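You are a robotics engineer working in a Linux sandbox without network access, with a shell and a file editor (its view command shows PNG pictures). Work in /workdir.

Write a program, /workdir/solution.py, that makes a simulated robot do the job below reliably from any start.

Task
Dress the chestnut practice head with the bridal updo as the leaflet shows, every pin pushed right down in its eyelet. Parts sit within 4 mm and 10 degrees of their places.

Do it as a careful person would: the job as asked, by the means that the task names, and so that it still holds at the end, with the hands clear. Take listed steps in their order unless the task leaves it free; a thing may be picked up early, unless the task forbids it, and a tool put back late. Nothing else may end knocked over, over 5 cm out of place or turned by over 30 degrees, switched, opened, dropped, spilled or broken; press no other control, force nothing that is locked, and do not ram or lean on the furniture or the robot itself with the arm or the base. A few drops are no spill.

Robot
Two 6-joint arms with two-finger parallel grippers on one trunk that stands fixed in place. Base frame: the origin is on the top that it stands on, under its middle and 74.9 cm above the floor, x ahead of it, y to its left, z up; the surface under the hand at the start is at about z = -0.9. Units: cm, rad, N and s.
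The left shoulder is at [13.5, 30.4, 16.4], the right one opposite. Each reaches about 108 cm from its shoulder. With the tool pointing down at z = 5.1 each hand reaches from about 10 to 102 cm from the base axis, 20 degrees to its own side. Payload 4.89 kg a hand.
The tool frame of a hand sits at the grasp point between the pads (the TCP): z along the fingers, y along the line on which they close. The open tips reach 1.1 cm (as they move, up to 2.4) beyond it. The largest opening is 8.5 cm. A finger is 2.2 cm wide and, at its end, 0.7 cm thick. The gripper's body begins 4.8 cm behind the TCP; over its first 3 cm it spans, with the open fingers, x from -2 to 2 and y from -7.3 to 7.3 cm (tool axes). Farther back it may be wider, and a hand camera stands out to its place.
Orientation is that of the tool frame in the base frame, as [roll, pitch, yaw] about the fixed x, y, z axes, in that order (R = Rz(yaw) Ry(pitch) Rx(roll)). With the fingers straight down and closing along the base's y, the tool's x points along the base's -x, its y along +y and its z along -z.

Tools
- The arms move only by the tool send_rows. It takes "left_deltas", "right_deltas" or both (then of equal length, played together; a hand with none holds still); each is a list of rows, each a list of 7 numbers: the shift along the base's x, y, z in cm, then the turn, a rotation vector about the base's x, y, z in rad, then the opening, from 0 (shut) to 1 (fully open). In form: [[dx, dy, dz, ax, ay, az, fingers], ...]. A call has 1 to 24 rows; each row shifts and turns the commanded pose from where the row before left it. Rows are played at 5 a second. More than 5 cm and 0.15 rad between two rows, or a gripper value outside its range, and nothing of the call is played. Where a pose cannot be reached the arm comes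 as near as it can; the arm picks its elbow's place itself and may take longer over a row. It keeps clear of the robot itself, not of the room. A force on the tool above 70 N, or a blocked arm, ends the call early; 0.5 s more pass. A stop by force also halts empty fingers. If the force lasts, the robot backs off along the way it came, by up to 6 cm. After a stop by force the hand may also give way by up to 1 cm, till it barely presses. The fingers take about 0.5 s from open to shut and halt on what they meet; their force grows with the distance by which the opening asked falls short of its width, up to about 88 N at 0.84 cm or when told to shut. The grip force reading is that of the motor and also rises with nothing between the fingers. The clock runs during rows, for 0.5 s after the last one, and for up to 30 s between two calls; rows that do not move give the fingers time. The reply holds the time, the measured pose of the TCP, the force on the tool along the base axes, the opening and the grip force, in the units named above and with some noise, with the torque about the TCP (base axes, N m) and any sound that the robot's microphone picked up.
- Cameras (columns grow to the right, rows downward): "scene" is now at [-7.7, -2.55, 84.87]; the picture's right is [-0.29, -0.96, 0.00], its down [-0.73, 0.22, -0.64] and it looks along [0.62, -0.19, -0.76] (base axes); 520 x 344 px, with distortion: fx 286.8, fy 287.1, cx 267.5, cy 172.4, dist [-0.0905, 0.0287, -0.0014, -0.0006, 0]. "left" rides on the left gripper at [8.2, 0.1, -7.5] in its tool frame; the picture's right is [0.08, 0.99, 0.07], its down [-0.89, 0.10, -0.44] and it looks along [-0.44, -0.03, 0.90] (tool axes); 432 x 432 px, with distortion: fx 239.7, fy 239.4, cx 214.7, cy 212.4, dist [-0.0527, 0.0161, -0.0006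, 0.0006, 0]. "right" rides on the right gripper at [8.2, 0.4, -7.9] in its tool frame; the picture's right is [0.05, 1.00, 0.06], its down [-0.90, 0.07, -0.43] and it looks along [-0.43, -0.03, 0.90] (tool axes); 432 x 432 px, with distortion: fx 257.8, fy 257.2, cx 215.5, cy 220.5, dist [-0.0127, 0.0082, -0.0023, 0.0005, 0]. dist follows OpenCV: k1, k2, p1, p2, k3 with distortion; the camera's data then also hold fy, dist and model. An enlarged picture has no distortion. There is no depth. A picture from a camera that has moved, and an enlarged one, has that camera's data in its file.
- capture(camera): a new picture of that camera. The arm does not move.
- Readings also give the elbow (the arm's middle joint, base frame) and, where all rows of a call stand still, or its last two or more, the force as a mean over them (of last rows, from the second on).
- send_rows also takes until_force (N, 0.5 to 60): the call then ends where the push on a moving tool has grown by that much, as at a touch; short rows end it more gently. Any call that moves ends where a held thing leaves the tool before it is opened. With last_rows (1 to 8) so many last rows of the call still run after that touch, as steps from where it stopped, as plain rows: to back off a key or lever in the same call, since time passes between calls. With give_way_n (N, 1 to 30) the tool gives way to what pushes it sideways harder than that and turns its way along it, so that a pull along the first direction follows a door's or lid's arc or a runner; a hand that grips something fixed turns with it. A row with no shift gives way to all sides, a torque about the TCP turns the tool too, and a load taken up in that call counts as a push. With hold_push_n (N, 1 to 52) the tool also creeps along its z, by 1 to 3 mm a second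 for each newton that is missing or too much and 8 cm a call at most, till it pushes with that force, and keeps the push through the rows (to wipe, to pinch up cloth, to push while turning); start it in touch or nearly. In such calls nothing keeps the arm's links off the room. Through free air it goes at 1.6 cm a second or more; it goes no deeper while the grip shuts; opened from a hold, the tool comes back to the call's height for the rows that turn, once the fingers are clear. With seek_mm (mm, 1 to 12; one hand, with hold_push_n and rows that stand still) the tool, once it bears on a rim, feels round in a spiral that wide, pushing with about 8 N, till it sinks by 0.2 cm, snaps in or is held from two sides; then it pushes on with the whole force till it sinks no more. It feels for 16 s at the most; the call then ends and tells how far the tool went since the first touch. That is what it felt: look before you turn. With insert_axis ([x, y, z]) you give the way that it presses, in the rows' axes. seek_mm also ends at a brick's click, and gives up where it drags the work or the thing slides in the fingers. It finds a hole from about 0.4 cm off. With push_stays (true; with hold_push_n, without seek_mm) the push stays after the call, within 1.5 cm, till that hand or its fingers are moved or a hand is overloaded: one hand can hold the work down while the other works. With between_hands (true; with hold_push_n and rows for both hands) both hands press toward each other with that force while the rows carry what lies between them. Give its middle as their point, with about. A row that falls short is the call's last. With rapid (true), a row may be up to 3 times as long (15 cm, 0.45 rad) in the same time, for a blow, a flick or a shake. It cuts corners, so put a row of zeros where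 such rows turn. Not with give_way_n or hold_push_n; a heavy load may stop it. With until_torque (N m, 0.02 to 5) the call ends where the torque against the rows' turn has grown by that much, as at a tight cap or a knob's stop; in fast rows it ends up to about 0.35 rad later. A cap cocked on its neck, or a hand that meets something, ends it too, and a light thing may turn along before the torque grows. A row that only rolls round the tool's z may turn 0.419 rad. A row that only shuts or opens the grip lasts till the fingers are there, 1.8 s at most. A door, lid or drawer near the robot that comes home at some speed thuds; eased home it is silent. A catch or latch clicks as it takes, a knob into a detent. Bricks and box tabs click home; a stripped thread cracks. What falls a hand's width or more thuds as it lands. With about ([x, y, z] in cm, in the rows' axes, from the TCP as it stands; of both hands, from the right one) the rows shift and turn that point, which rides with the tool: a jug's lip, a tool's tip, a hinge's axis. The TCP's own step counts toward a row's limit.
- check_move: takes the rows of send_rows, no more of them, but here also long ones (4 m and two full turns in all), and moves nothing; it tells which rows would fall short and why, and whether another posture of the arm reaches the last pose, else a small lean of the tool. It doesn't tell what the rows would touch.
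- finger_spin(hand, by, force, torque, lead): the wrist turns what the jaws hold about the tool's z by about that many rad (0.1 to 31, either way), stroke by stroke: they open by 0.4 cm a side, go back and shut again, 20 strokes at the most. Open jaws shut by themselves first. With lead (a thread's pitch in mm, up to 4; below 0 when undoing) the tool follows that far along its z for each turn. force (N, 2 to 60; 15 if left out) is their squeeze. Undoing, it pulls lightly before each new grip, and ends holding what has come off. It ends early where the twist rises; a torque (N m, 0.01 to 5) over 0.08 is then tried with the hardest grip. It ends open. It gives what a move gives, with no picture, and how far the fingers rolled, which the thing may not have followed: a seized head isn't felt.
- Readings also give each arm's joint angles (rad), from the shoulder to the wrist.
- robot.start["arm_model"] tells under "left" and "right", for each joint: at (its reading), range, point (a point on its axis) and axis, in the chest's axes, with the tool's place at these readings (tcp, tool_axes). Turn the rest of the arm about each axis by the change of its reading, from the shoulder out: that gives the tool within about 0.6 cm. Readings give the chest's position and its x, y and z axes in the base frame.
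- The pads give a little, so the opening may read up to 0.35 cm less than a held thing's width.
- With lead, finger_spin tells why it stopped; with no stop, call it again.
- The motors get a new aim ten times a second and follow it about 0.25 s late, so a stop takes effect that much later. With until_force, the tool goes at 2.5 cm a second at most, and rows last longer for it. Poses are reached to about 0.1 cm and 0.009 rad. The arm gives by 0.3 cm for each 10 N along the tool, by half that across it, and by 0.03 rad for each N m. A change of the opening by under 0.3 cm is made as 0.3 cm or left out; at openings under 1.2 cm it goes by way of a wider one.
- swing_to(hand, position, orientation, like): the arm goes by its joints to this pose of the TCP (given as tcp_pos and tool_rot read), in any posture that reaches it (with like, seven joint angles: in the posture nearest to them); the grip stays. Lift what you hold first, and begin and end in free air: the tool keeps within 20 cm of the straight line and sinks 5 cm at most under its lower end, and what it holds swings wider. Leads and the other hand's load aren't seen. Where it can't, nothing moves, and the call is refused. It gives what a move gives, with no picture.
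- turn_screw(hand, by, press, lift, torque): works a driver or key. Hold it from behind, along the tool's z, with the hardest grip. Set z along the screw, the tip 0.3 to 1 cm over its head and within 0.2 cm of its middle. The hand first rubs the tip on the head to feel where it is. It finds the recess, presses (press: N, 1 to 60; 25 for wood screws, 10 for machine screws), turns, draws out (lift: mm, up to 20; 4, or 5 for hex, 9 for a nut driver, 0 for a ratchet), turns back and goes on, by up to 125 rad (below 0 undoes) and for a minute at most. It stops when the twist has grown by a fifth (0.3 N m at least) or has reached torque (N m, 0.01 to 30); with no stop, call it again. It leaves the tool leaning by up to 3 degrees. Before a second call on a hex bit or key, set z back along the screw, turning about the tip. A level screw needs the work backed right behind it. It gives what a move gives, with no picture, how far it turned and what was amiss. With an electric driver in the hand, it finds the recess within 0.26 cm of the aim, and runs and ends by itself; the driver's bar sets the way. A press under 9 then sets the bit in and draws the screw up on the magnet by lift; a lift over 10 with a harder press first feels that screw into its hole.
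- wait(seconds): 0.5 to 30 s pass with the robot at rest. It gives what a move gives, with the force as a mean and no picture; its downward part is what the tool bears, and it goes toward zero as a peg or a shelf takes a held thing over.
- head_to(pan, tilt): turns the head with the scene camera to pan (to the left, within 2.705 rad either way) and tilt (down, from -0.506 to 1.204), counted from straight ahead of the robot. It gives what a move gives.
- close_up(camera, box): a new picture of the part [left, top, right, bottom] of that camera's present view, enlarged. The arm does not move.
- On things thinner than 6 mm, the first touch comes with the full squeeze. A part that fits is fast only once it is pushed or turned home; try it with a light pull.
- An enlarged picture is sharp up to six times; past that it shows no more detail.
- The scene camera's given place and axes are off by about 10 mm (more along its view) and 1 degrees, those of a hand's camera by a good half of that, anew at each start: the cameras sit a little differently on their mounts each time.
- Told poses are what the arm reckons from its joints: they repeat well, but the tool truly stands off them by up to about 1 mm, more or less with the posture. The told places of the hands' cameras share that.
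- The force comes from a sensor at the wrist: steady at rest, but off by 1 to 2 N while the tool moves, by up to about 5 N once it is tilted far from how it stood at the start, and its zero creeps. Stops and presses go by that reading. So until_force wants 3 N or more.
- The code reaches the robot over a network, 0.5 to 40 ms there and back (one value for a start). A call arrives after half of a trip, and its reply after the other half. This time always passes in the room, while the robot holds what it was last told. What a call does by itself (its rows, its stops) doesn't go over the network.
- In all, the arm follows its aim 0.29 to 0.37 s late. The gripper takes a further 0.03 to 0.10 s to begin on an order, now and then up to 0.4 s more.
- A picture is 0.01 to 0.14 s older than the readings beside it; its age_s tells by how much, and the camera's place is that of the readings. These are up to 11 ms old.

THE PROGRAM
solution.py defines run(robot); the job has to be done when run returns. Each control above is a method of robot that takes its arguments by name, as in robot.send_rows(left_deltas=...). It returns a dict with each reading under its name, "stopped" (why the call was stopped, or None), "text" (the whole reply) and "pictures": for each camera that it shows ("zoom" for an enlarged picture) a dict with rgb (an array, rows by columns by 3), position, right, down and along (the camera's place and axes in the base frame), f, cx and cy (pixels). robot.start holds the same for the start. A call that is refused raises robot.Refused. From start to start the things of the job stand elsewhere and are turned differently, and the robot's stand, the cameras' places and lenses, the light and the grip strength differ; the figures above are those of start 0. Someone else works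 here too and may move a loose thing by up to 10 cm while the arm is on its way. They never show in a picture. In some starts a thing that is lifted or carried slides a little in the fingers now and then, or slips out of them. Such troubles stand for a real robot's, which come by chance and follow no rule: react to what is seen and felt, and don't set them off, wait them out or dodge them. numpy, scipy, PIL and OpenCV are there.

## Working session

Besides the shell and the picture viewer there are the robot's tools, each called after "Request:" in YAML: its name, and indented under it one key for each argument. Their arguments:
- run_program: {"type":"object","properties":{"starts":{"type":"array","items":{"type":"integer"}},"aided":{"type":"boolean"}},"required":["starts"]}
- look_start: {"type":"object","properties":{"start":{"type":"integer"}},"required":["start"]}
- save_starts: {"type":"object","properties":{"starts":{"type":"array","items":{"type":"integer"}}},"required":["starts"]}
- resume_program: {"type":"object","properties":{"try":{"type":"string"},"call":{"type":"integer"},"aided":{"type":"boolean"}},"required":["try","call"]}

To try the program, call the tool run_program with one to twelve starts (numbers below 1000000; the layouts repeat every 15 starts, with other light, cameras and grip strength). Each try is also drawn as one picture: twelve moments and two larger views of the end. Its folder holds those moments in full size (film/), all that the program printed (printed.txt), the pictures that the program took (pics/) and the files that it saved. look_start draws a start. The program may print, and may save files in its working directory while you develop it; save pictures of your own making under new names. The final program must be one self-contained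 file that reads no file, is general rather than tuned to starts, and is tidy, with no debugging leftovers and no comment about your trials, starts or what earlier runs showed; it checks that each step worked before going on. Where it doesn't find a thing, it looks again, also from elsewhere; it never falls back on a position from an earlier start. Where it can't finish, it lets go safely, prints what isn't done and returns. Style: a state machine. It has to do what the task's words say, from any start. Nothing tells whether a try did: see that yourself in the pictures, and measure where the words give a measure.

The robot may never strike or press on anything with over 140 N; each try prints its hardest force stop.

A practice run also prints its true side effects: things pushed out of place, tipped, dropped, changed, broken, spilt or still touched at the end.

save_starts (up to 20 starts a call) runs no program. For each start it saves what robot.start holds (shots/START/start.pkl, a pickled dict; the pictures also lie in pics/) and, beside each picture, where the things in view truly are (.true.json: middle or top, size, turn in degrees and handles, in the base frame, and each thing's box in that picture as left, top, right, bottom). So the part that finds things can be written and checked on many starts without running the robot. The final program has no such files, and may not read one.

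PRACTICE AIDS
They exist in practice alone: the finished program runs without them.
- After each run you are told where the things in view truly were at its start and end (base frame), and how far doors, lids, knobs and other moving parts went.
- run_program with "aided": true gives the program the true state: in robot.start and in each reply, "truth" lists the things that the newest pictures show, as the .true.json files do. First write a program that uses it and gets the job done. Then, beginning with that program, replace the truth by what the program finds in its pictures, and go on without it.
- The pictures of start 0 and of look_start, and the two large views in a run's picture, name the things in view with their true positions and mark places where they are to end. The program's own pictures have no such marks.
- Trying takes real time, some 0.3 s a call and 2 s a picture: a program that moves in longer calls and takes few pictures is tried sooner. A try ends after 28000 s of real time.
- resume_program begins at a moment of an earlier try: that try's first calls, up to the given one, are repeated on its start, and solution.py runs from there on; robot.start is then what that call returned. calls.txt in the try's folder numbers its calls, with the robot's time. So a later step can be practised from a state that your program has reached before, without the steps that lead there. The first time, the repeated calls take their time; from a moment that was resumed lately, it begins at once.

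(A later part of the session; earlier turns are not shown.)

```bash
cd /workdir && cat src/a_core.py src/b_cam.py
```

```text
"""Dresses the practice head with the bridal updo.

Units are cm, rad and N; all places are in the robot's base frame unless a name says otherwise.
"""
import itertools

import cv2
import numpy as np
from scipy import ndimage, optimize
from scipy.spatial.transform import Rotation

HANDS = ("left", "right")
UP = np.array([0.0, 0.0, 1.0])
TOOL_DOWN = np.diag([-1.0, 1.0, -1.0])
MAX_OPENING = 8.5
FINGER_HALF_WIDTH = 1.1
FINGER_THICKNESS = 0.7
FINGER_PROFILE = ((0, 0.7), (0.6, 1.1), (1.1, 1.35), (1.8, 1.35), (2.6, 1.35), (3.4, 1.35))
EYELET_RADIUS = 0.47


class Setback(Exception):
    """A step did not work out; the state machine decides how to go on."""


# ---------------------------------------------------------------- small geometry

def unit(v):
    v = np.asarray(v, float)
    return v / np.maximum(np.linalg.norm(v, axis=-1, keepdims=True), 1e-12)


def norm(v):
    return np.linalg.norm(v, axis=-1)


def dot(a, b):
    return np.sum(a * b, axis=-1)


def turn(axis, angle):
    """Rotation matrices about an axis, one for each angle."""
    return Rotation.from_rotvec(unit(axis) * np.asarray(angle, float)[..., None]).as_matrix()


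def heading(angle):
    """Level unit vectors at these angles from the base's x."""
    angle = np.asarray(angle, float)
    return np.stack([np.cos(angle), np.sin(angle), np.zeros_like(angle)], -1)


def bearing(v):
    return np.arctan2(v[..., 1], v[..., 0])


def wrap(angle, period=2 * np.pi):
    return (angle + period / 2) % period - period / 2


def angle_between(a, b):
    return np.arccos(np.clip(dot(unit(a), unit(b)), -1, 1))


def across(axis):
    """Two unit vectors square to an axis and to each other; the first is level."""
    first = np.cross(UP, axis) if abs(axis[2]) < 0.999 else np.cross([0, 1.0, 0], axis)
    return unit(first), unit(np.cross(axis, first))


def grid(*ranges):
    """All combinations of the values, as one flat array for each range."""
    return [g.ravel() for g in np.meshgrid(*ranges, indexing="ij")]


def other(hand):
    return HANDS[1 - HANDS.index(hand)]


# ---------------------------------------------------------------- obstacles

class Box:
    def __init__(self, centre, axes, size):
        self.centre, self.axes = np.asarray(centre, float), np.asarray(axes, float)
        self.half = np.asarray(size, float) / 2
        self.reach = norm(self.half)

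    def distance(self, points):
        out = np.abs((points - self.centre) @ self.axes) - self.half
        return norm(np.maximum(out, 0)) + np.minimum(out.max(-1), 0)

    def corners(self):
        return self.centre + (np.array(list(itertools.product((-1, 1), repeat=3))) * self.half) @ self.axes.T


class Cylinder:
    def __init__(self, start, end, radius, rounding=0.0):
        start, end = np.asarray(start, float), np.asarray(end, float)
        self.centre, self.axis, self.half = (start + end) / 2, unit(end - start), norm(end - start) / 2
        self.radius, self.rounding = radius, rounding
        self.reach = np.hypot(self.half, radius)

    def distance(self, points):
        offset = points - self.centre
        along = offset @ self.axis
        side = np.sqrt(np.maximum(dot(offset, offset) - along ** 2, 0)) - self.radius + self.rounding
        end = np.abs(along) - self.half + self.rounding
        return (np.hypot(np.maximum(side, 0), np.maximum(end, 0))
                + np.minimum(np.maximum(side, end), 0) - self.rounding)


class Turned:
    """A solid of revolution; `section` tells the distance from it in a plane through its axis."""

    def __init__(self, section, centre, axis):
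        self.section, self.centre, self.axis, self.reach = section, centre, axis, section.reach

    def distance(self, points):
        offset = points - self.centre
        along = offset @ self.axis
        return self.section.distance(np.sqrt(np.maximum(dot(offset, offset) - along ** 2, 0)), along)


class Section:
    """A table of distances from a polygon of (height, radius) corners."""
    STEP = 0.04

    def __init__(self, corners):
        self.reach = norm(corners).max()
        self.low = np.array([corners[:, 0].min() - 11, 0])
        size = ((corners.max(0) + 11 - self.low) / self.STEP).astype(int)
        inside = np.zeros(size[::-1], np.uint8)
        cv2.fillPoly(inside, [np.round((corners - self.low) / self.STEP).astype(np.int32)], 1)
        outer, inner = (cv2.distanceTransform(mask, cv2.DIST_L2, 0) for mask in (1 - inside, inside))
        self.table = (outer - inner) * self.STEP

    def distance(self, radii, heights):
        return sample(self.table, (np.stack([heights, radii], -1) - self.low) / self.STEP)


class Balls:
    def __init__(self, centres, radii):
        self.centres, self.radii = centres, radii
        self.centre = centres.mean(0)
        self.reach = (norm(centres - self.centre) + radii).max()

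    def distance(self, points):
        squares = dot(points, points)[:, None] - 2 * points @ self.centres.T + dot(self.centres, self.centres)
        return (np.sqrt(np.maximum(squares, 0)) - self.radii).min(1)


def clearance(centres, radii, obstacles, enough=4.0):
    """The least gap between each set of balls (sets by balls by 3) and the obstacles, up to `enough`."""
    flat = centres.reshape(-1, 3)
    flat_radii = np.tile(radii, len(centres))
    squares = dot(flat, flat)
    gaps = np.full(len(flat), enough)
    for thing in obstacles:
        near = np.flatnonzero(squares - 2 * flat @ thing.centre + thing.centre @ thing.centre
                              < (thing.reach + enough + flat_radii) ** 2)
        if len(near):
            gaps[near] = np.minimum(gaps[near], thing.distance(flat[near]) - flat_radii[near])
    return gaps.reshape(len(centres), len(radii)).min(1)


# ---------------------------------------------------------------- the arm's shape and joints

def tip_reach(opening):
    """How far the fingertips stand beyond the TCP; the fingers swing on a linkage."""
    return np.sqrt(5.7 ** 2 - (opening / 2 - 0.6) ** 2) - 3.28


def hand_balls(opening, fine):
    """Balls (tool frame) that cover the gripper and its camera; `fine` traces the fingertips exactly."""
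    half, tip = opening / 2, tip_reach(opening)
    balls = []
    for side in (-1, 1):
        if fine:
            balls += [(x, side * (half + y), tip - z, 0.0) for x in np.linspace(-1.1, 1.1, 5)
                      for z, thick in FINGER_PROFILE for y in (0, thick)]
        else:
            balls += [(0, side * (half + y), tip - z, r) for y, z, r in ((0.4, 0.6, 1.35), (0.7, 2.4, 1.5))]
        knuckle, elbow = np.array([half + 2.4, tip - 5.1]), np.array([5.4 + 0.2 * half, -7.0 - 0.3 * half])
        joints = [(half + 0.8, tip - 4.4), (half + 0.8, tip - 5.8), *np.linspace(knuckle, elbow, 4)]
        balls += [(x, side * y, z, 1.05) for x in (-0.9, 0.9) for y, z in joints]
        balls += [(0, side * 3.2, -7.8, 2.6)]
    balls += [(0, 0, -7.4, 2.8), (0, 0, -10.4, 4.3), (0, 0, -13.0, 4.4)]
    balls += [(5.5, 0, -10.4, 2.2), (8.4, 0, -9.4, 3.0), (-4.2, 0, -10.2, 2.7)]
    balls = np.array(balls)
    return balls[:, :3], balls[:, 3]


class Linkage:
    """Closed-form kinematics of one arm, elbow up.

    A posture is (swing, shoulder, elbow, wrist pitch, wrist yaw, roll); all methods take many at once.
    """
    LOW = np.array([-1.7, -0.9, 0.2, -1.05, -1.25, -2.9])
    HIGH = np.array([1.7, 1.6, 2.62, 3.4, 1.25, 2.9])
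    WEIGHT = np.array([3.0, 3.0, 1.5, 1.0, 1.0, 0.7])

    def __init__(self, model, chest):
        points, axes = np.array(model["point"]) + chest, unit(model["axis"])
        side, tool_z = axes[1], np.array(model["tool_axes"][2])
        self.base = points[0]
        self.upper_side, self.fore_side, self.wrist_side = (points[[1, 3, 5]] - self.base) @ side
        self.upper = norm(np.cross(points[3] - points[1], side))
        self.fore = norm(np.cross(points[4] - points[3], side))
        self.wrist = (points[6] - points[5]) @ unit(np.cross(tool_z, side))
        self.tool = (np.array(model["tcp"]) + chest - points[5]) @ tool_z

    def solve(self, places, axes):
        """Postures for tool poses, and which of them exist within the joints' ranges."""
        tool_z = axes[..., 2]
        wrist = places - self.tool * tool_z - self.base
        swing = bearing(wrist) - np.arcsin(np.clip(self.wrist_side / norm(wrist[..., :2]), -1, 1))
        out, side = heading(swing), heading(swing + np.pi / 2)
        link = unit(np.cross(tool_z, side))
        end = wrist - self.wrist * link
        r, h = dot(end, out), end[..., 2]
        elbow = np.arccos(np.clip((r * r + h * h - self.upper ** 2 - self.fore ** 2)
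                                  / (2 * self.upper * self.fore), -1, 1))
        shoulder = np.arctan2(r, h) - np.arctan2(self.fore * np.sin(elbow), self.upper + self.fore * np.cos(elbow))
        pitch = shoulder + elbow - np.arctan2(-link[..., 2], dot(link, out))
        postures = np.stack([swing, shoulder, elbow, pitch, np.arcsin(np.clip(dot(tool_z, side), -1, 1)),
                             np.arctan2(dot(axes[..., 1], link), -dot(axes[..., 0], link))], -1)
        return postures, np.all((postures > self.LOW) & (postures < self.HIGH), -1)

    def _chain(self, postures):
        swing, shoulder, elbow, pitch, yaw, roll = np.moveaxis(postures, -1, 0)[..., None]
        out, side = heading(swing[..., 0]), heading(swing[..., 0] + np.pi / 2)
        bend = shoulder + elbow
        middle = self.base + self.upper * (np.sin(shoulder) * out + np.cos(shoulder) * UP)
        end = middle + self.fore * (np.sin(bend) * out + np.cos(bend) * UP)
        link = np.cos(bend - pitch) * out - np.sin(bend - pitch) * UP
        z = np.cos(yaw) * np.cross(side, link) + np.sin(yaw) * side
        x = -np.cos(roll) * link + np.sin(roll) * np.cross(link, z)
        wrist = end + self.wrist_side * side + self.wrist * link
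        return side, middle, end, link, wrist, np.stack([x, np.cross(z, x), z], -1)

    def pose(self, postures):
        *_, wrist, axes = self._chain(postures)
        return wrist + self.tool * axes[..., 2], axes

    def balls(self, postures):
        """Balls that cover the links, with a little to spare."""
        side, middle, end, link, wrist, axes = self._chain(postures)
        inward = np.sign(self.wrist_side) * side
        balls = [(self.base + (middle - self.base) * t + self.upper_side * side, 6.0)
                 for t in np.linspace(0.35, 0.85, 8)]
        balls += [(middle + d * inward, 6.8) for d in (0, 4, 8, 12, 16)]
        balls += [(middle + (end - middle) * t + self.fore_side * side, 5.8 if t < 0.2 else 4.9)
                  for t in np.linspace(0.08, 0.92, 12)]
        balls += [(end + d * inward, 5.0) for d in (-2.5, 1, 5, 9)]
        balls += [(wrist - d * link, 5.0) for d in (4, 7, 10, 13)]
        balls += [(wrist + d * axes[..., 2], 5.0) for d in (-3, 0, 4, 8)]
        return np.stack([b[0] for b in balls], -2), np.array([b[1] for b in balls])

    def folded(self, postures):
        """Whether the hand comes too near its own forearm."""
        side, middle, end, _, wrist, axes = self._chain(postures)
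        inward = np.sign(self.wrist_side) * side
        hand = np.array([(0, 0, -13, 4.4), (0, 5.1, -6.3, 2.3), (0, -5.1, -6.3, 2.3), (0, 4.6, -1, 1.3),
                         (0, -4.6, -1, 1.3), (8.7, 0, -8.6, 1.0)])
        points = wrist[:, None] + (hand[:, :3] + [0, 0, self.tool]) @ axes.transpose(0, 2, 1)
        near = np.zeros(len(postures), bool)
        for start, stop in ((middle, end), (end - 2.5 * inward, end + 9 * inward)):
            span, offset = (stop - start)[:, None], points - start[:, None]
            share = np.clip(dot(offset, span) / dot(span, span), 0, 1)
            near |= np.any(norm(offset - share[..., None] * span) < hand[:, 3] + 7.6, 1)
        return near


# ---------------------------------------------------------------- pictures

class Picture:
    """One picture with its camera. `fix` is the mount's error: a shift and a turn in the camera's axes."""

    def __init__(self, data, fix, palette=None):
        self.palette, self.maps = palette, {}
        self.rgb = np.ascontiguousarray(data["rgb"], dtype=np.uint8)
        self.told_place = np.array(data["position"], float)
        told = np.stack([data["right"], data["down"], data["along"]], 1)
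        self.told_axes = Rotation.from_matrix(told).as_matrix()
        self.focal = np.array([data["f"], data.get("fy", data["f"])], float)
        self.middle = np.array([data["cx"], data["cy"]], float)
        self.size = np.array(self.rgb.shape[1::-1])
        if data.get("dist") is not None:
            self.rgb = self._undistorted(np.array(data["dist"], float))
        self.correct(fix)

    def _undistorted(self, distortion):
        matrix = np.array([[self.focal[0], 0, self.middle[0]], [0, self.focal[1], self.middle[1]], [0, 0, 1]])
        maps = cv2.initUndistortRectifyMap(matrix, distortion, None, matrix, tuple(self.size.tolist()), cv2.CV_32FC1)
        return cv2.remap(self.rgb, *maps, cv2.INTER_LINEAR, borderMode=cv2.BORDER_REPLICATE)

    def correct(self, fix):
        self.place = self.told_place + self.told_axes @ fix[:3]
        self.axes = self.told_axes @ Rotation.from_rotvec(fix[3:]).as_matrix()

    def material(self, name):
        """For each pixel, how likely it shows this material, followed by its three colour values."""
        if name not in self.maps:
            self.maps[name] = self.palette.material(self.rgb, name)
        return self.maps[name]

    def depth(self, points):
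        return (points - self.place) @ self.axes[:, 2]

    def project(self, points):
        local = (points - self.place) @ self.axes
        return self.middle + self.focal * local[..., :2] / np.maximum(local[..., 2:], 0.1)

    def pixels_per_cm(self, point):
        return self.focal[0] / self.depth(point)

    def ray(self, pixels):
        flat = (np.asarray(pixels, float) - self.middle) / self.focal
        return unit(np.concatenate([flat, np.ones_like(flat[..., :1])], -1) @ self.axes.T)

    def on_plane(self, pixels, point, normal=UP):
        rays = self.ray(pixels)
        return self.place + rays * (((point - self.place) @ normal) / (rays @ normal))[..., None]

    def shows(self, points, border=0):
        pixels = self.project(points)
        return np.all((pixels >= border) & (pixels <= self.size - 1 - border), -1) & (self.depth(points) > 1)


def sample(image, pixels):
    """Bilinear values of a float image at pixels (any shape by 2)."""
    flat = pixels.reshape(-1, 2).astype(np.float32)
    padded = np.concatenate([flat, np.zeros((-len(flat) % 256, 2), np.float32)]).reshape(-1, 256, 2)
    values = cv2.remap(image, padded, None, cv2.INTER_LINEAR, borderMode=cv2.BORDER_REPLICATE)
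    return values.reshape((-1,) + image.shape[2:])[:len(flat)].reshape(pixels.shape[:-1] + image.shape[2:])


def meet(origins, rays):
    """The point nearest to several rays, and its greatest distance from one."""
    origins, rays = np.asarray(origins), np.asarray(rays)
    off_ray = np.eye(3) - rays[:, :, None] * rays[:, None, :]
    point = np.linalg.lstsq(off_ray.sum(0), np.einsum("nij,nj->i", off_ray, origins), rcond=None)[0]
    return point, norm(np.einsum("nij,nj->ni", off_ray, point - origins)).max()
```

```bash
cd /workdir && cat src/c_see.py src/d_shape.py
```

```text
# ---------------------------------------------------------------- colours

def tones(picture, blur=0.8):
    """Redness, blueness (log ratios to green) and log brightness of each pixel."""
    logs = np.log(cv2.GaussianBlur(picture.rgb.astype(np.float32), (0, 0), blur) + 6)
    return np.stack([logs[..., 0] - logs[..., 1], logs[..., 2] - logs[..., 1], logs.mean(-1)], -1)


def commonest_green(values):
    """The tone of the green table top: the commonest one among the greener of the given tones."""
    greener = values[values[:, 0] <= np.percentile(values[:, 0], 5) + 0.12]
    tone = np.median(greener, 0)
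    for _ in range(3):
        tone = np.median(values[norm(values[:, :2] - tone[:2]) < 0.07], 0)
    return tone


def ramp(values, zero, one):
    return np.clip((values - zero) / (one - zero), 0, 1)


def middle(values):
    """The median of complex numbers."""
    return np.median(values.real) + 1j * np.median(values.imag)


class Palette:
    """How one camera shows colours, learnt from the grey fingers, the head's hair and the table top."""
    # Hues (degrees from the hair's) and saturations (the hair's is 1) where a material begins, is sure, and ends.
    HUES = {"hair": (-22, -13, 5, 11), "wood": (4, 9, 32, 42), "brass": (0, 8, 50, 65), "stem": (55, 70, 115, 135),
            "rose": (-50, -40, -21, -13), "blossom": (-95, -75, -28, -18)}
    SATURATIONS = {"hair": (0.15, 0.4), "wood": (0.15, 0.3), "brass": (0.22, 0.5), "stem": (0.3, 0.45),
                   "rose": (0.15, 0.45), "blossom": (0.15, 0.35)}

    def __init__(self):
        self.white, self.hair, self.table = np.ones(3, np.float32), 1.0, 0j

    def chroma(self, rgb):
        """Colours as complex numbers: the angle is the hue and the length the saturation."""
        rgb = rgb / self.white
        return rgb @ (np.exp(2j * np.pi / 3 * np.arange(3)) / self.hair).astype(np.complex64) / (rgb.mean(-1) + 8)

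    def learn(self, fingers, hair, table):
        self.white = np.median(fingers / (fingers.mean(-1, keepdims=True) + 1e-3), 0)
        self.hair = 1.0
        strands = self.chroma(hair)
        self.hair = middle(strands[np.abs(strands) > np.median(np.abs(strands))])
        self.table = middle(self.chroma(table))

    def material(self, rgb, name):
        rgb = cv2.GaussianBlur(rgb.astype(np.float32), (0, 0), 0.8)
        chroma, light = self.chroma(rgb), np.log(rgb.mean(-1) + 8)
        hue, saturation = np.degrees(np.angle(chroma)), np.abs(chroma)
        table = ramp(np.abs(chroma - self.table), 0.12, 0.06)
        if name == "table":
            likely = table
        elif name == "card":
            likely = (1 - table) * ramp(saturation, 0.45, 0.3)
        elif name == "pearl":
            likely = ramp(saturation, 0.32, 0.18) * ramp(light, 4.1, 4.6)
        else:
            likely = np.interp(hue, self.HUES[name], (0, 1, 1, 0)) * ramp(saturation, *self.SATURATIONS[name])
            likely = likely * ramp(np.abs(chroma - self.table), 0.12, 0.25)
        return np.stack([likely, chroma.real, chroma.imag, 0.35 * light], -1).astype(np.float32)


def pixel_grid(picture):
    return np.stack(np.meshgrid(np.arange(picture.size[0]), np.arange(picture.size[1])), -1).astype(float)


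def opened(mask, size):
    return cv2.morphologyEx(mask.astype(np.uint8), cv2.MORPH_OPEN, disc(size)).astype(bool)


def closed(mask, size):
    return cv2.morphologyEx(mask.astype(np.uint8), cv2.MORPH_CLOSE, disc(size)).astype(bool)


def disc(size):
    size = int(size) // 2 * 2 + 1
    return cv2.getStructuringElement(cv2.MORPH_ELLIPSE, (size, size))


def largest_patch(mask):
    labels, count = ndimage.label(mask)
    return labels == 1 + np.argmax(np.bincount(labels.ravel())[1:]) if count else mask


def find_head_roughly(picture):
    """The head's place and the table's direction from a scene picture, or None."""
    tone = tones(picture)
    ground = picture.on_plane(pixel_grid(picture), np.zeros(3))
    ahead = (ground[..., 0] > 30) & (ground[..., 0] < 100) & (np.abs(ground[..., 1]) < 50)
    tone -= commonest_green(tone[ahead])
    top = largest_patch(opened(norm(tone[..., :2]) < 0.1, 3) & (norm(ground) < 150))
    direction = wrap(np.radians(cv2.minAreaRect(ground[top][:, :2].astype(np.float32))[2]), np.pi / 2)

    hair = closed((tone[..., 0] > 0.35) & (tone[..., 2] < -0.2), 5).astype(np.float32)
    black = (tone[..., 2] < -0.8).astype(np.float32)
    x, y = grid(np.arange(50, 110, 0.5), np.arange(-50, 50, 0.5))
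    places = np.stack([x, y, np.zeros_like(x)], 1)[:, None]
    cap = np.vstack([heading(np.pi + np.linspace(-1.6, 1.6, 9)) * radius + height * UP
                     for radius, height in ((2, 20.5), (5, 20.0), (7, 18.5), (8, 16.5))])
    foot = heading(np.pi + np.linspace(-1.3, 1.3, 9)) * 5.5 + 0.5 * UP
    scores = sample(hair, picture.project(places + cap)).mean(1) + sample(black, picture.project(places + foot)).mean(1)
    if scores.max() < 1.3:
        return None
    return places[scores > scores.max() - 0.08, 0].mean(0), direction


# ---------------------------------------------------------------- eyelets

def from_above(picture, centre, width, step):
    """The picture laid flat on the level plane through `centre`: its colours and their places."""
    marks = np.arange(-width / 2, width / 2 + step / 2, step)
    places = centre + np.stack([*np.meshgrid(marks, marks), np.zeros((len(marks),) * 2)], -1)
    blur = max(0.5, 0.4 * step * picture.pixels_per_cm(centre))
    return sample(cv2.GaussianBlur(picture.rgb.astype(np.float32), (0, 0), blur), picture.project(places)), places


def brassiness(rgb):
    """High on brass, low on hair."""
    return np.log(rgb + 6) @ np.array([-1.0, 2.0, -0.3], np.float32)


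def eyelet_scores(rgb, step, radius):
    """How much each place of a flat picture looks like the middle of an eyelet."""
    marks = np.arange(-int(1.7 * radius / step), int(1.7 * radius / step) + 1) * step / radius
    x, y = np.meshgrid(marks, marks)
    r, brass = np.hypot(x, y), brassiness(rgb)

    def mean_over(mask):
        return cv2.filter2D(brass, -1, (mask / mask.sum()).astype(np.float32))

    hole = mean_over(r < 0.4)
    sectors = []
    for angle in np.arange(6) * np.pi / 3:
        sector = np.abs(wrap(np.arctan2(y, x) - angle)) < 0.6
        rim = mean_over(sector & (r > 0.62) & (r < 0.98))
        sectors.append(np.minimum(rim - mean_over(sector & (r > 1.15) & (r < 1.6)), rim - hole))
    return np.sort(sectors, 0)[:4].mean(0)


def eyelet_rim(picture, centre, radius):
    """The middle and radius of the rim near `centre`, on its level plane, or None."""
    spokes = heading(np.arange(48) * np.pi / 24)
    brass = brassiness(cv2.GaussianBlur(picture.rgb.astype(np.float32), (0, 0), 0.6))
    for spread in (0.35, 0.15):
        radii = radius * np.arange(0.5, 1.5, 0.02)
        falls = -ndimage.gaussian_filter1d(sample(brass, picture.project(centre + spokes[:, None] * radii[:, None])),
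                                           2.5, axis=1, order=1, mode="nearest")
        found = radii[np.argmax(np.where(np.abs(radii / radius - 1) < spread, falls, -1), 1)]
        fit = optimize.least_squares(lambda c: spokes[:, :2] @ c[:2] + c[2] - found, [0, 0, np.median(found)],
                                     loss="cauchy", f_scale=0.02)
        centre, radius = centre + [*fit.x[:2], 0], fit.x[2]
    return (centre, radius) if np.mean(np.abs(fit.fun) < 0.035) > 0.55 else None


def find_eyelet(picture, near, width):
    """The eyelet that shows best within a square round `near`: its middle on that level, or None."""
    rgb, places = from_above(picture, near, width, 0.05)
    radii = EYELET_RADIUS * np.array([0.8, 0.9, 1.0, 1.12, 1.25])
    scores = np.array([eyelet_scores(rgb, 0.05, radius) for radius in radii]) * picture.shows(places, 8)
    size, *at = np.unravel_index(scores.argmax(), scores.shape)
    rim = eyelet_rim(picture, places[tuple(at)], radii[size]) if scores.max() > 0.15 else None
    return None if rim is None else rim[0]


class MountFit:
    """Finds a hand camera's mounting error, and one fixed point, from many views of that point."""
    SPREAD = np.array([0.5, 0.5, 0.8, 0.012, 0.012, 0.012, 5.0, 5.0, 5.0])
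    NOISE = 0.03

    def __init__(self, point):
        self.guess = np.r_[np.zeros(6), point]
        self.fix, self.point = np.zeros(6), point
        self.covariance = np.diag(self.SPREAD ** 2)
        self.views, self.misses = [], np.zeros(0)

    def _errors(self, values):
        errors = [(values - self.guess) / self.SPREAD]
        for picture, pixel in self.views:
            picture.correct(values[:6])
            errors.append((picture.project(values[6:]) - pixel) / picture.pixels_per_cm(values[6:]) / self.NOISE)
        return np.concatenate(errors)

    def add(self, picture, pixel):
        self.views.append((picture, pixel))
        fit = optimize.least_squares(self._errors, np.r_[self.fix, self.point], x_scale=self.SPREAD,
                                     loss="soft_l1", f_scale=2.5)
        self.fix, self.point = fit.x[:6], fit.x[6:]
        self.covariance = np.linalg.inv(fit.jac.T @ fit.jac)
        self.misses = norm(self._errors(fit.x)[9:].reshape(-1, 2)) * self.NOISE

    def gain(self, eyes, eye_axes):
        """How much a view from each of these camera poses would tell."""
        local = np.einsum("ni,nij->nj", self.point - eyes, eye_axes)
        ray = unit(local)
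        slopes = np.concatenate([np.broadcast_to(-np.eye(3), eye_axes.shape), np.cross(np.eye(3), local[:, None]),
                                 eye_axes.transpose(0, 2, 1)], -1)
        slopes = (np.eye(3) - ray[:, :, None] * ray[:, None]) @ slopes / self.NOISE
        return np.linalg.slogdet(np.eye(3) + slopes @ self.covariance @ slopes.transpose(0, 2, 1))[1]



# ---------------------------------------------------------------- shapes of the things

class Piece:
    """A convex piece of one material: the hull of discs (x, y, z, radius) that lie square to the thing's z."""

    def __init__(self, material, discs, marks=16, weight=1.0):
        self.material, self.discs, self.marks, self.weight = material, np.array(discs, float), marks, weight
        self.thickness = self.discs[:, 3].max() or np.inf
        half = (-0.03, 0.03, 0.5, 1.0, 1.57, 2.14, 2.64) if self.discs[:, 3].any() else np.arange(15) * np.pi / 15
        self.angles = np.r_[half, np.pi + np.array(half)]

    def outline(self, centres, frames, picture):
        """For each pose: evenly spaced pixels of the outline, their outward normals, and its length in pixels."""
        spots = (centres - picture.place)[:, None] + self.discs[:, :3] @ frames.transpose(0, 2, 1)
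        sight, axis = unit(spots.mean(1)), frames[:, None, :, 2]
        side = unit(np.cross(axis[:, 0], sight))
        ways = (np.cos(self.angles)[:, None] * side[:, None]
                + np.sin(self.angles)[:, None] * np.cross(sight, side)[:, None])
        spokes = ways - dot(ways, axis)[..., None] * axis
        extents = ways @ spots.transpose(0, 2, 1) + norm(spokes)[..., None] * self.discs[:, 3]
        outermost = (extents / dot(spots, sight[:, None])[:, None]).argmax(-1)
        each = np.arange(len(centres))[:, None]
        corners = picture.project(picture.place + spots[each, outermost] + self.discs[outermost, 3:] * unit(spokes))

        edges = np.roll(corners, -1, 1) - corners
        ends = np.cumsum(norm(edges), 1)
        marks = ends[:, -1:] * (np.arange(self.marks) + 0.5) / self.marks
        edge = (ends[:, None] < marks[..., None]).sum(-1)
        along = unit(edges[each, edge])
        pixels = (corners + edges)[each, edge] - along * (ends[each, edge] - marks)[..., None]
        return pixels, along[..., ::-1] * [1, -1], ends[:, -1]


class Shape:
    """A thing turned about its z. Profiles are (height, radius) from the bottom up."""

    def __init__(self, name, profiles, scale, bore=0.0):
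        self.name = name
        profiles = [(material, scale * np.array(profile, float)) for material, profile in profiles]
        self.pieces = [Piece(material, np.c_[np.zeros((len(profile), 2)), profile], 20) for material, profile in profiles]
        corners = np.vstack([profile for _, profile in profiles])
        self.bottom, self.top, self.radius = corners[0, 0], corners[-1, 0], corners[:, 1].max()
        corners[:, 1] = np.maximum(corners[:, 1], 0.25)
        inner = corners[::-1] * [1, -1] + [0, self.radius + scale * bore if bore else 0]
        self.section = Section(np.vstack([corners, inner]))

    def obstacles(self, centre, axes):
        return [Turned(self.section, centre, axes[:, 2])]


class Pin(Shape):
    """Its origin is the middle of its head; `collar` is the height of the face that rests on the eyelet."""

    def __init__(self, name, length, collar, head, scale):
        shaft = ("brass", [(-length, 0.03), (0.3 - length, 0.135), (-collar, 0.135)])
        super().__init__(name, [shaft] + head, scale)
        self.collar, self.material = -collar * scale, head[-1][0]
        self.balls = np.array([(0, 0, 0, 1.15 * self.radius)]
                              + [(0, 0, z, 0.5) for z in np.linspace(self.bottom + 0.3, -1, 4)])


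class Hoop(Shape):
    """The bun or the plait ring: a round wall of hair with a circle of eyelets on top."""

    def __init__(self, name, profile, bore, count, circle, proud, scale):
        super().__init__(name, [("hair", profile)], scale, bore)
        self.bore, self.pitch = bore * scale, 2 * np.pi / count
        self.eyelets = circle * scale * heading(np.arange(count) * self.pitch) + self.top * UP
        self.pieces[0].marks, self.pieces[0].weight = 40, 0.25
        self.pieces[0].angles = np.arange(36) * np.pi / 18
        self.pieces += [Piece("brass", [(*(eyelet - drop * UP), EYELET_RADIUS * scale) for drop in (0, proud)], 10)
                        for eyelet in self.eyelets]
        wall = (self.radius - self.bore) / 2
        self.balls = np.c_[(self.bore + wall) * heading(np.arange(12) * np.pi / 6), np.full(12, wall + 0.4)]


class Block:
    """A wooden pin holder."""

    def __init__(self, size):
        self.name, self.size = "holder", size
        self.pieces = [Piece("wood", np.c_[Box(np.zeros(3), np.eye(3), size).corners(), np.zeros(8)], 48)]

    def obstacles(self, centre, axes):
        return [Box(centre, axes, self.size)]


class Easel:
    """The leaflet: a board that leans back over its foot plate, with two struts behind it."""

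    def __init__(self, width):
        self.name, self.width = "leaflet", width
        self.pieces = [Piece("card", [(x * width, y * width, z * width, 0) for y in (-0.5, 0.5)
                                      for x, z in ((0.23, 0), (-0.23, 0), (-0.124, 0.632))], 80)]

    def obstacles(self, centre, axes):
        boxes = (((0.053, 0, 0.316), -0.51, (0.015, 1, 0.724)), ((0, 0, 0), 0, (0.46, 1, 0.02)),
                 ((-0.1, 0, 0.2), 0, (0.24, 0.62, 0.4)))
        return [Box(centre + axes @ at * self.width, axes @ turn([0, 1, 0], lean), np.array(size) * self.width)
                for at, lean, size in boxes]


def kit(scale):
    """The shapes of the head and of the updo's parts at this size."""
    ball = [(-0.73 * np.cos(a), 0.73 * np.sin(a)) for a in np.linspace(0.2, 2.95, 7)]
    shapes = [
        Shape("head", [("hair", [(-23.05, 6.1), (-22.3, 6.1), (-22.1, 4.6), (-19, 4.4), (-16.6, 6.6), (-14, 8.0),
                                 (-10.5, 8.5), (-7, 8.1), (-5, 7.2), (-3.7, 6.0), (-2.8, 4.5), (-2.4, 1.2),
                                 (-0.3, 1.1), (0, 0.5)])], scale),
        Hoop("bun", [(-1.68, 3.5), (-1.2, 4.2), (-0.6, 4.47), (0, 4.5), (0.6, 4.45), (1.2, 4.1), (1.62, 3.3)],
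             1.35, 5, 3.07, 0.03, scale),
        Hoop("ring", [(-1.1, 6.4), (-0.6, 7.05), (0, 7.25), (0.6, 7.0), (1.0, 6.5)], 5.0, 8, 6.09, 0.2, scale),
        Pin("pearl", 2.87, 1.02, [("brass", [(-1.02, 0.54), (-0.82, 0.54)]), ("pearl", ball)], scale),
        Pin("blossom", 2.7, 0.85, [("brass", [(-0.85, 0.54), (-0.68, 0.54)]),
                                   ("blossom", [(-0.55, 0.5), (-0.3, 0.78), (0, 0.93), (0.3, 1.0), (0.45, 0.6)])], scale),
        Pin("curl", 3.42, 0.8, [("hair", [(-0.8, 1.29), (0.8, 1.29)])], scale),
        Pin("rose", 5.1, 3.2, [("stem", [(-3.2, 0.54), (-2.8, 0.54)]), ("stem", [(-2.6, 0.39), (-1.2, 0.42)]),
                               ("rose", [(-0.75, 0.85), (-0.35, 1.3), (0.1, 1.48), (0.35, 1.3), (0.7, 0.6)])], scale)]
    return {shape.name: shape for shape in shapes}


# ---------------------------------------------------------------- fitting a shape to pictures

EDGE_TRUST = {"pearl": 1.0, "brass": 0.7}


def edge_match(piece, centres, frames, picture, spread):
    """For each pose: the share of the piece's outline that the picture bears out, and its length in cm."""
    pixels, normals, length = piece.outline(centres, frames, picture)
    density = picture.pixels_per_cm(centres.mean(0))
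    image = picture.material(piece.material)
    inside = sample(image, pixels - normals * min(max(spread * density, 1.0), piece.thickness * density))
    outside = sample(image, pixels + normals * max(spread * density, 1.2))
    step = dot(inside[..., 1:] - outside[..., 1:], inside[..., 1:] - outside[..., 1:])
    alike = 1 - EDGE_TRUST.get(piece.material, 0.0) * step / (step + (0.01 if piece.material == "pearl" else 0.06))
    framed = np.all((pixels > 1) & (pixels < picture.size - 2), -1)
    return (framed * inside[..., 0] * (1 - outside[..., 0] * alike)).mean(1), length / density


def outline_scores(pieces, centres, frames, pictures, spread):
    """For each pose, the length of outline that the pictures bear out, to within `spread`."""
    scores = np.zeros(len(centres))
    for picture, piece in itertools.product(pictures, pieces):
        share, length = edge_match(piece, centres, frames, picture, spread)
        scores += piece.weight * share * length
    return scores / max(len(pictures), 1)


def climb(score, centre, axes, shifts, turns, spreads, count=100):
    """Improves a pose by the cross-entropy method, with one round for each of the narrowing `spreads`."""
    random = np.random.default_rng(0)
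    mean, covariance = np.zeros(6), np.diag(np.r_[np.ones(3) * shifts, np.ones(3) * turns] ** 2)
    best = mean
    for spread in spreads:
        tries = np.vstack([mean, best, random.multivariate_normal(mean, covariance, count)])
        scores = score(centre + tries[:, :3], Rotation.from_rotvec(tries[:, 3:]).as_matrix() @ axes, spread)
        elite = tries[np.argsort(-scores)[:count // 8]]
        covariance = 0.25 * covariance + 0.75 * (elite - mean).T @ (elite - mean) / len(elite)
        mean, best = elite.mean(0), elite[0]
    return scores.max(), centre + mean[:3], Rotation.from_rotvec(mean[3:]).as_matrix() @ axes


def frames_along(axes):
    """Some frame for each z axis."""
    first = unit(np.cross(axes, [0.6, 0.64, 0.48]))
    return np.stack([first, np.cross(axes, first), axes], -1)


def all_ways(count):
    """Unit vectors spread evenly over the sphere."""
    z = np.linspace(1, -1, count)
    return heading(2.39996 * np.arange(count)) * np.sqrt(1 - z * z)[:, None] + z[:, None] * UP


class Thing:
    """A shape at a place."""

    def __init__(self, shape, centre, axes=np.eye(3)):
        self.shape, self.name, self.centre, self.axes = shape, shape.name, np.asarray(centre, float), axes

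    @property
    def axis(self):
        return self.axes[:, 2]

    def obstacles(self):
        return self.shape.obstacles(self.centre, self.axes)

    def shares(self, pictures, piece, spread=0.15):
        """How much of one piece's outline each picture bears out."""
        return np.array([edge_match(self.shape.pieces[piece], self.centre[None], self.axes[None], picture, spread)[0][0]
                         for picture in pictures])


def pin_scorer(shape, pictures, floor):
    """Scores poses of a pin; it cannot reach below the floor, and where no shaft shows it stands upright."""
    def score(centres, frames, spread):
        rise = frames[:, 2, 2]
        sunk = np.maximum(floor - 0.2 - centres[:, 2] - shape.bottom * rise, 0)
        return outline_scores(shape.pieces, centres, frames, pictures, spread) + 0.5 * rise - 3 * sunk
    return score


def fit_pin(shape, near, pictures, floor, leeway=0.4):
    """The pin of this shape that fits the pictures best with its head near the given place."""
    score = pin_scorer(shape, pictures, floor)
    _, centre, _ = climb(lambda c, f, spread: outline_scores(shape.pieces[-1:], c, f, pictures, spread),
                         near, np.eye(3), leeway, 1.5, (0.5, 0.5, 0.4, 0.3, 0.3), 80)
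    frames = frames_along(all_ways(700))
    scores = score(np.tile(centre, (len(frames), 1)), frames, 0.3)
    fits = []
    for _ in range(3):
        start = frames[scores.argmax()]
        scores[angle_between(frames[:, :, 2], start[:, 2]) < 0.5] = -np.inf
        fits.append(climb(score, centre, start, 0.15, 0.12, (0.3, 0.25, 0.2, 0.2), 80))
    _, centre, axes = max(fits, key=lambda fit: fit[0])
    return Thing(shape, *climb(score, centre, axes, 0.08, 0.06, np.geomspace(0.2, 0.06, 8))[1:])
```

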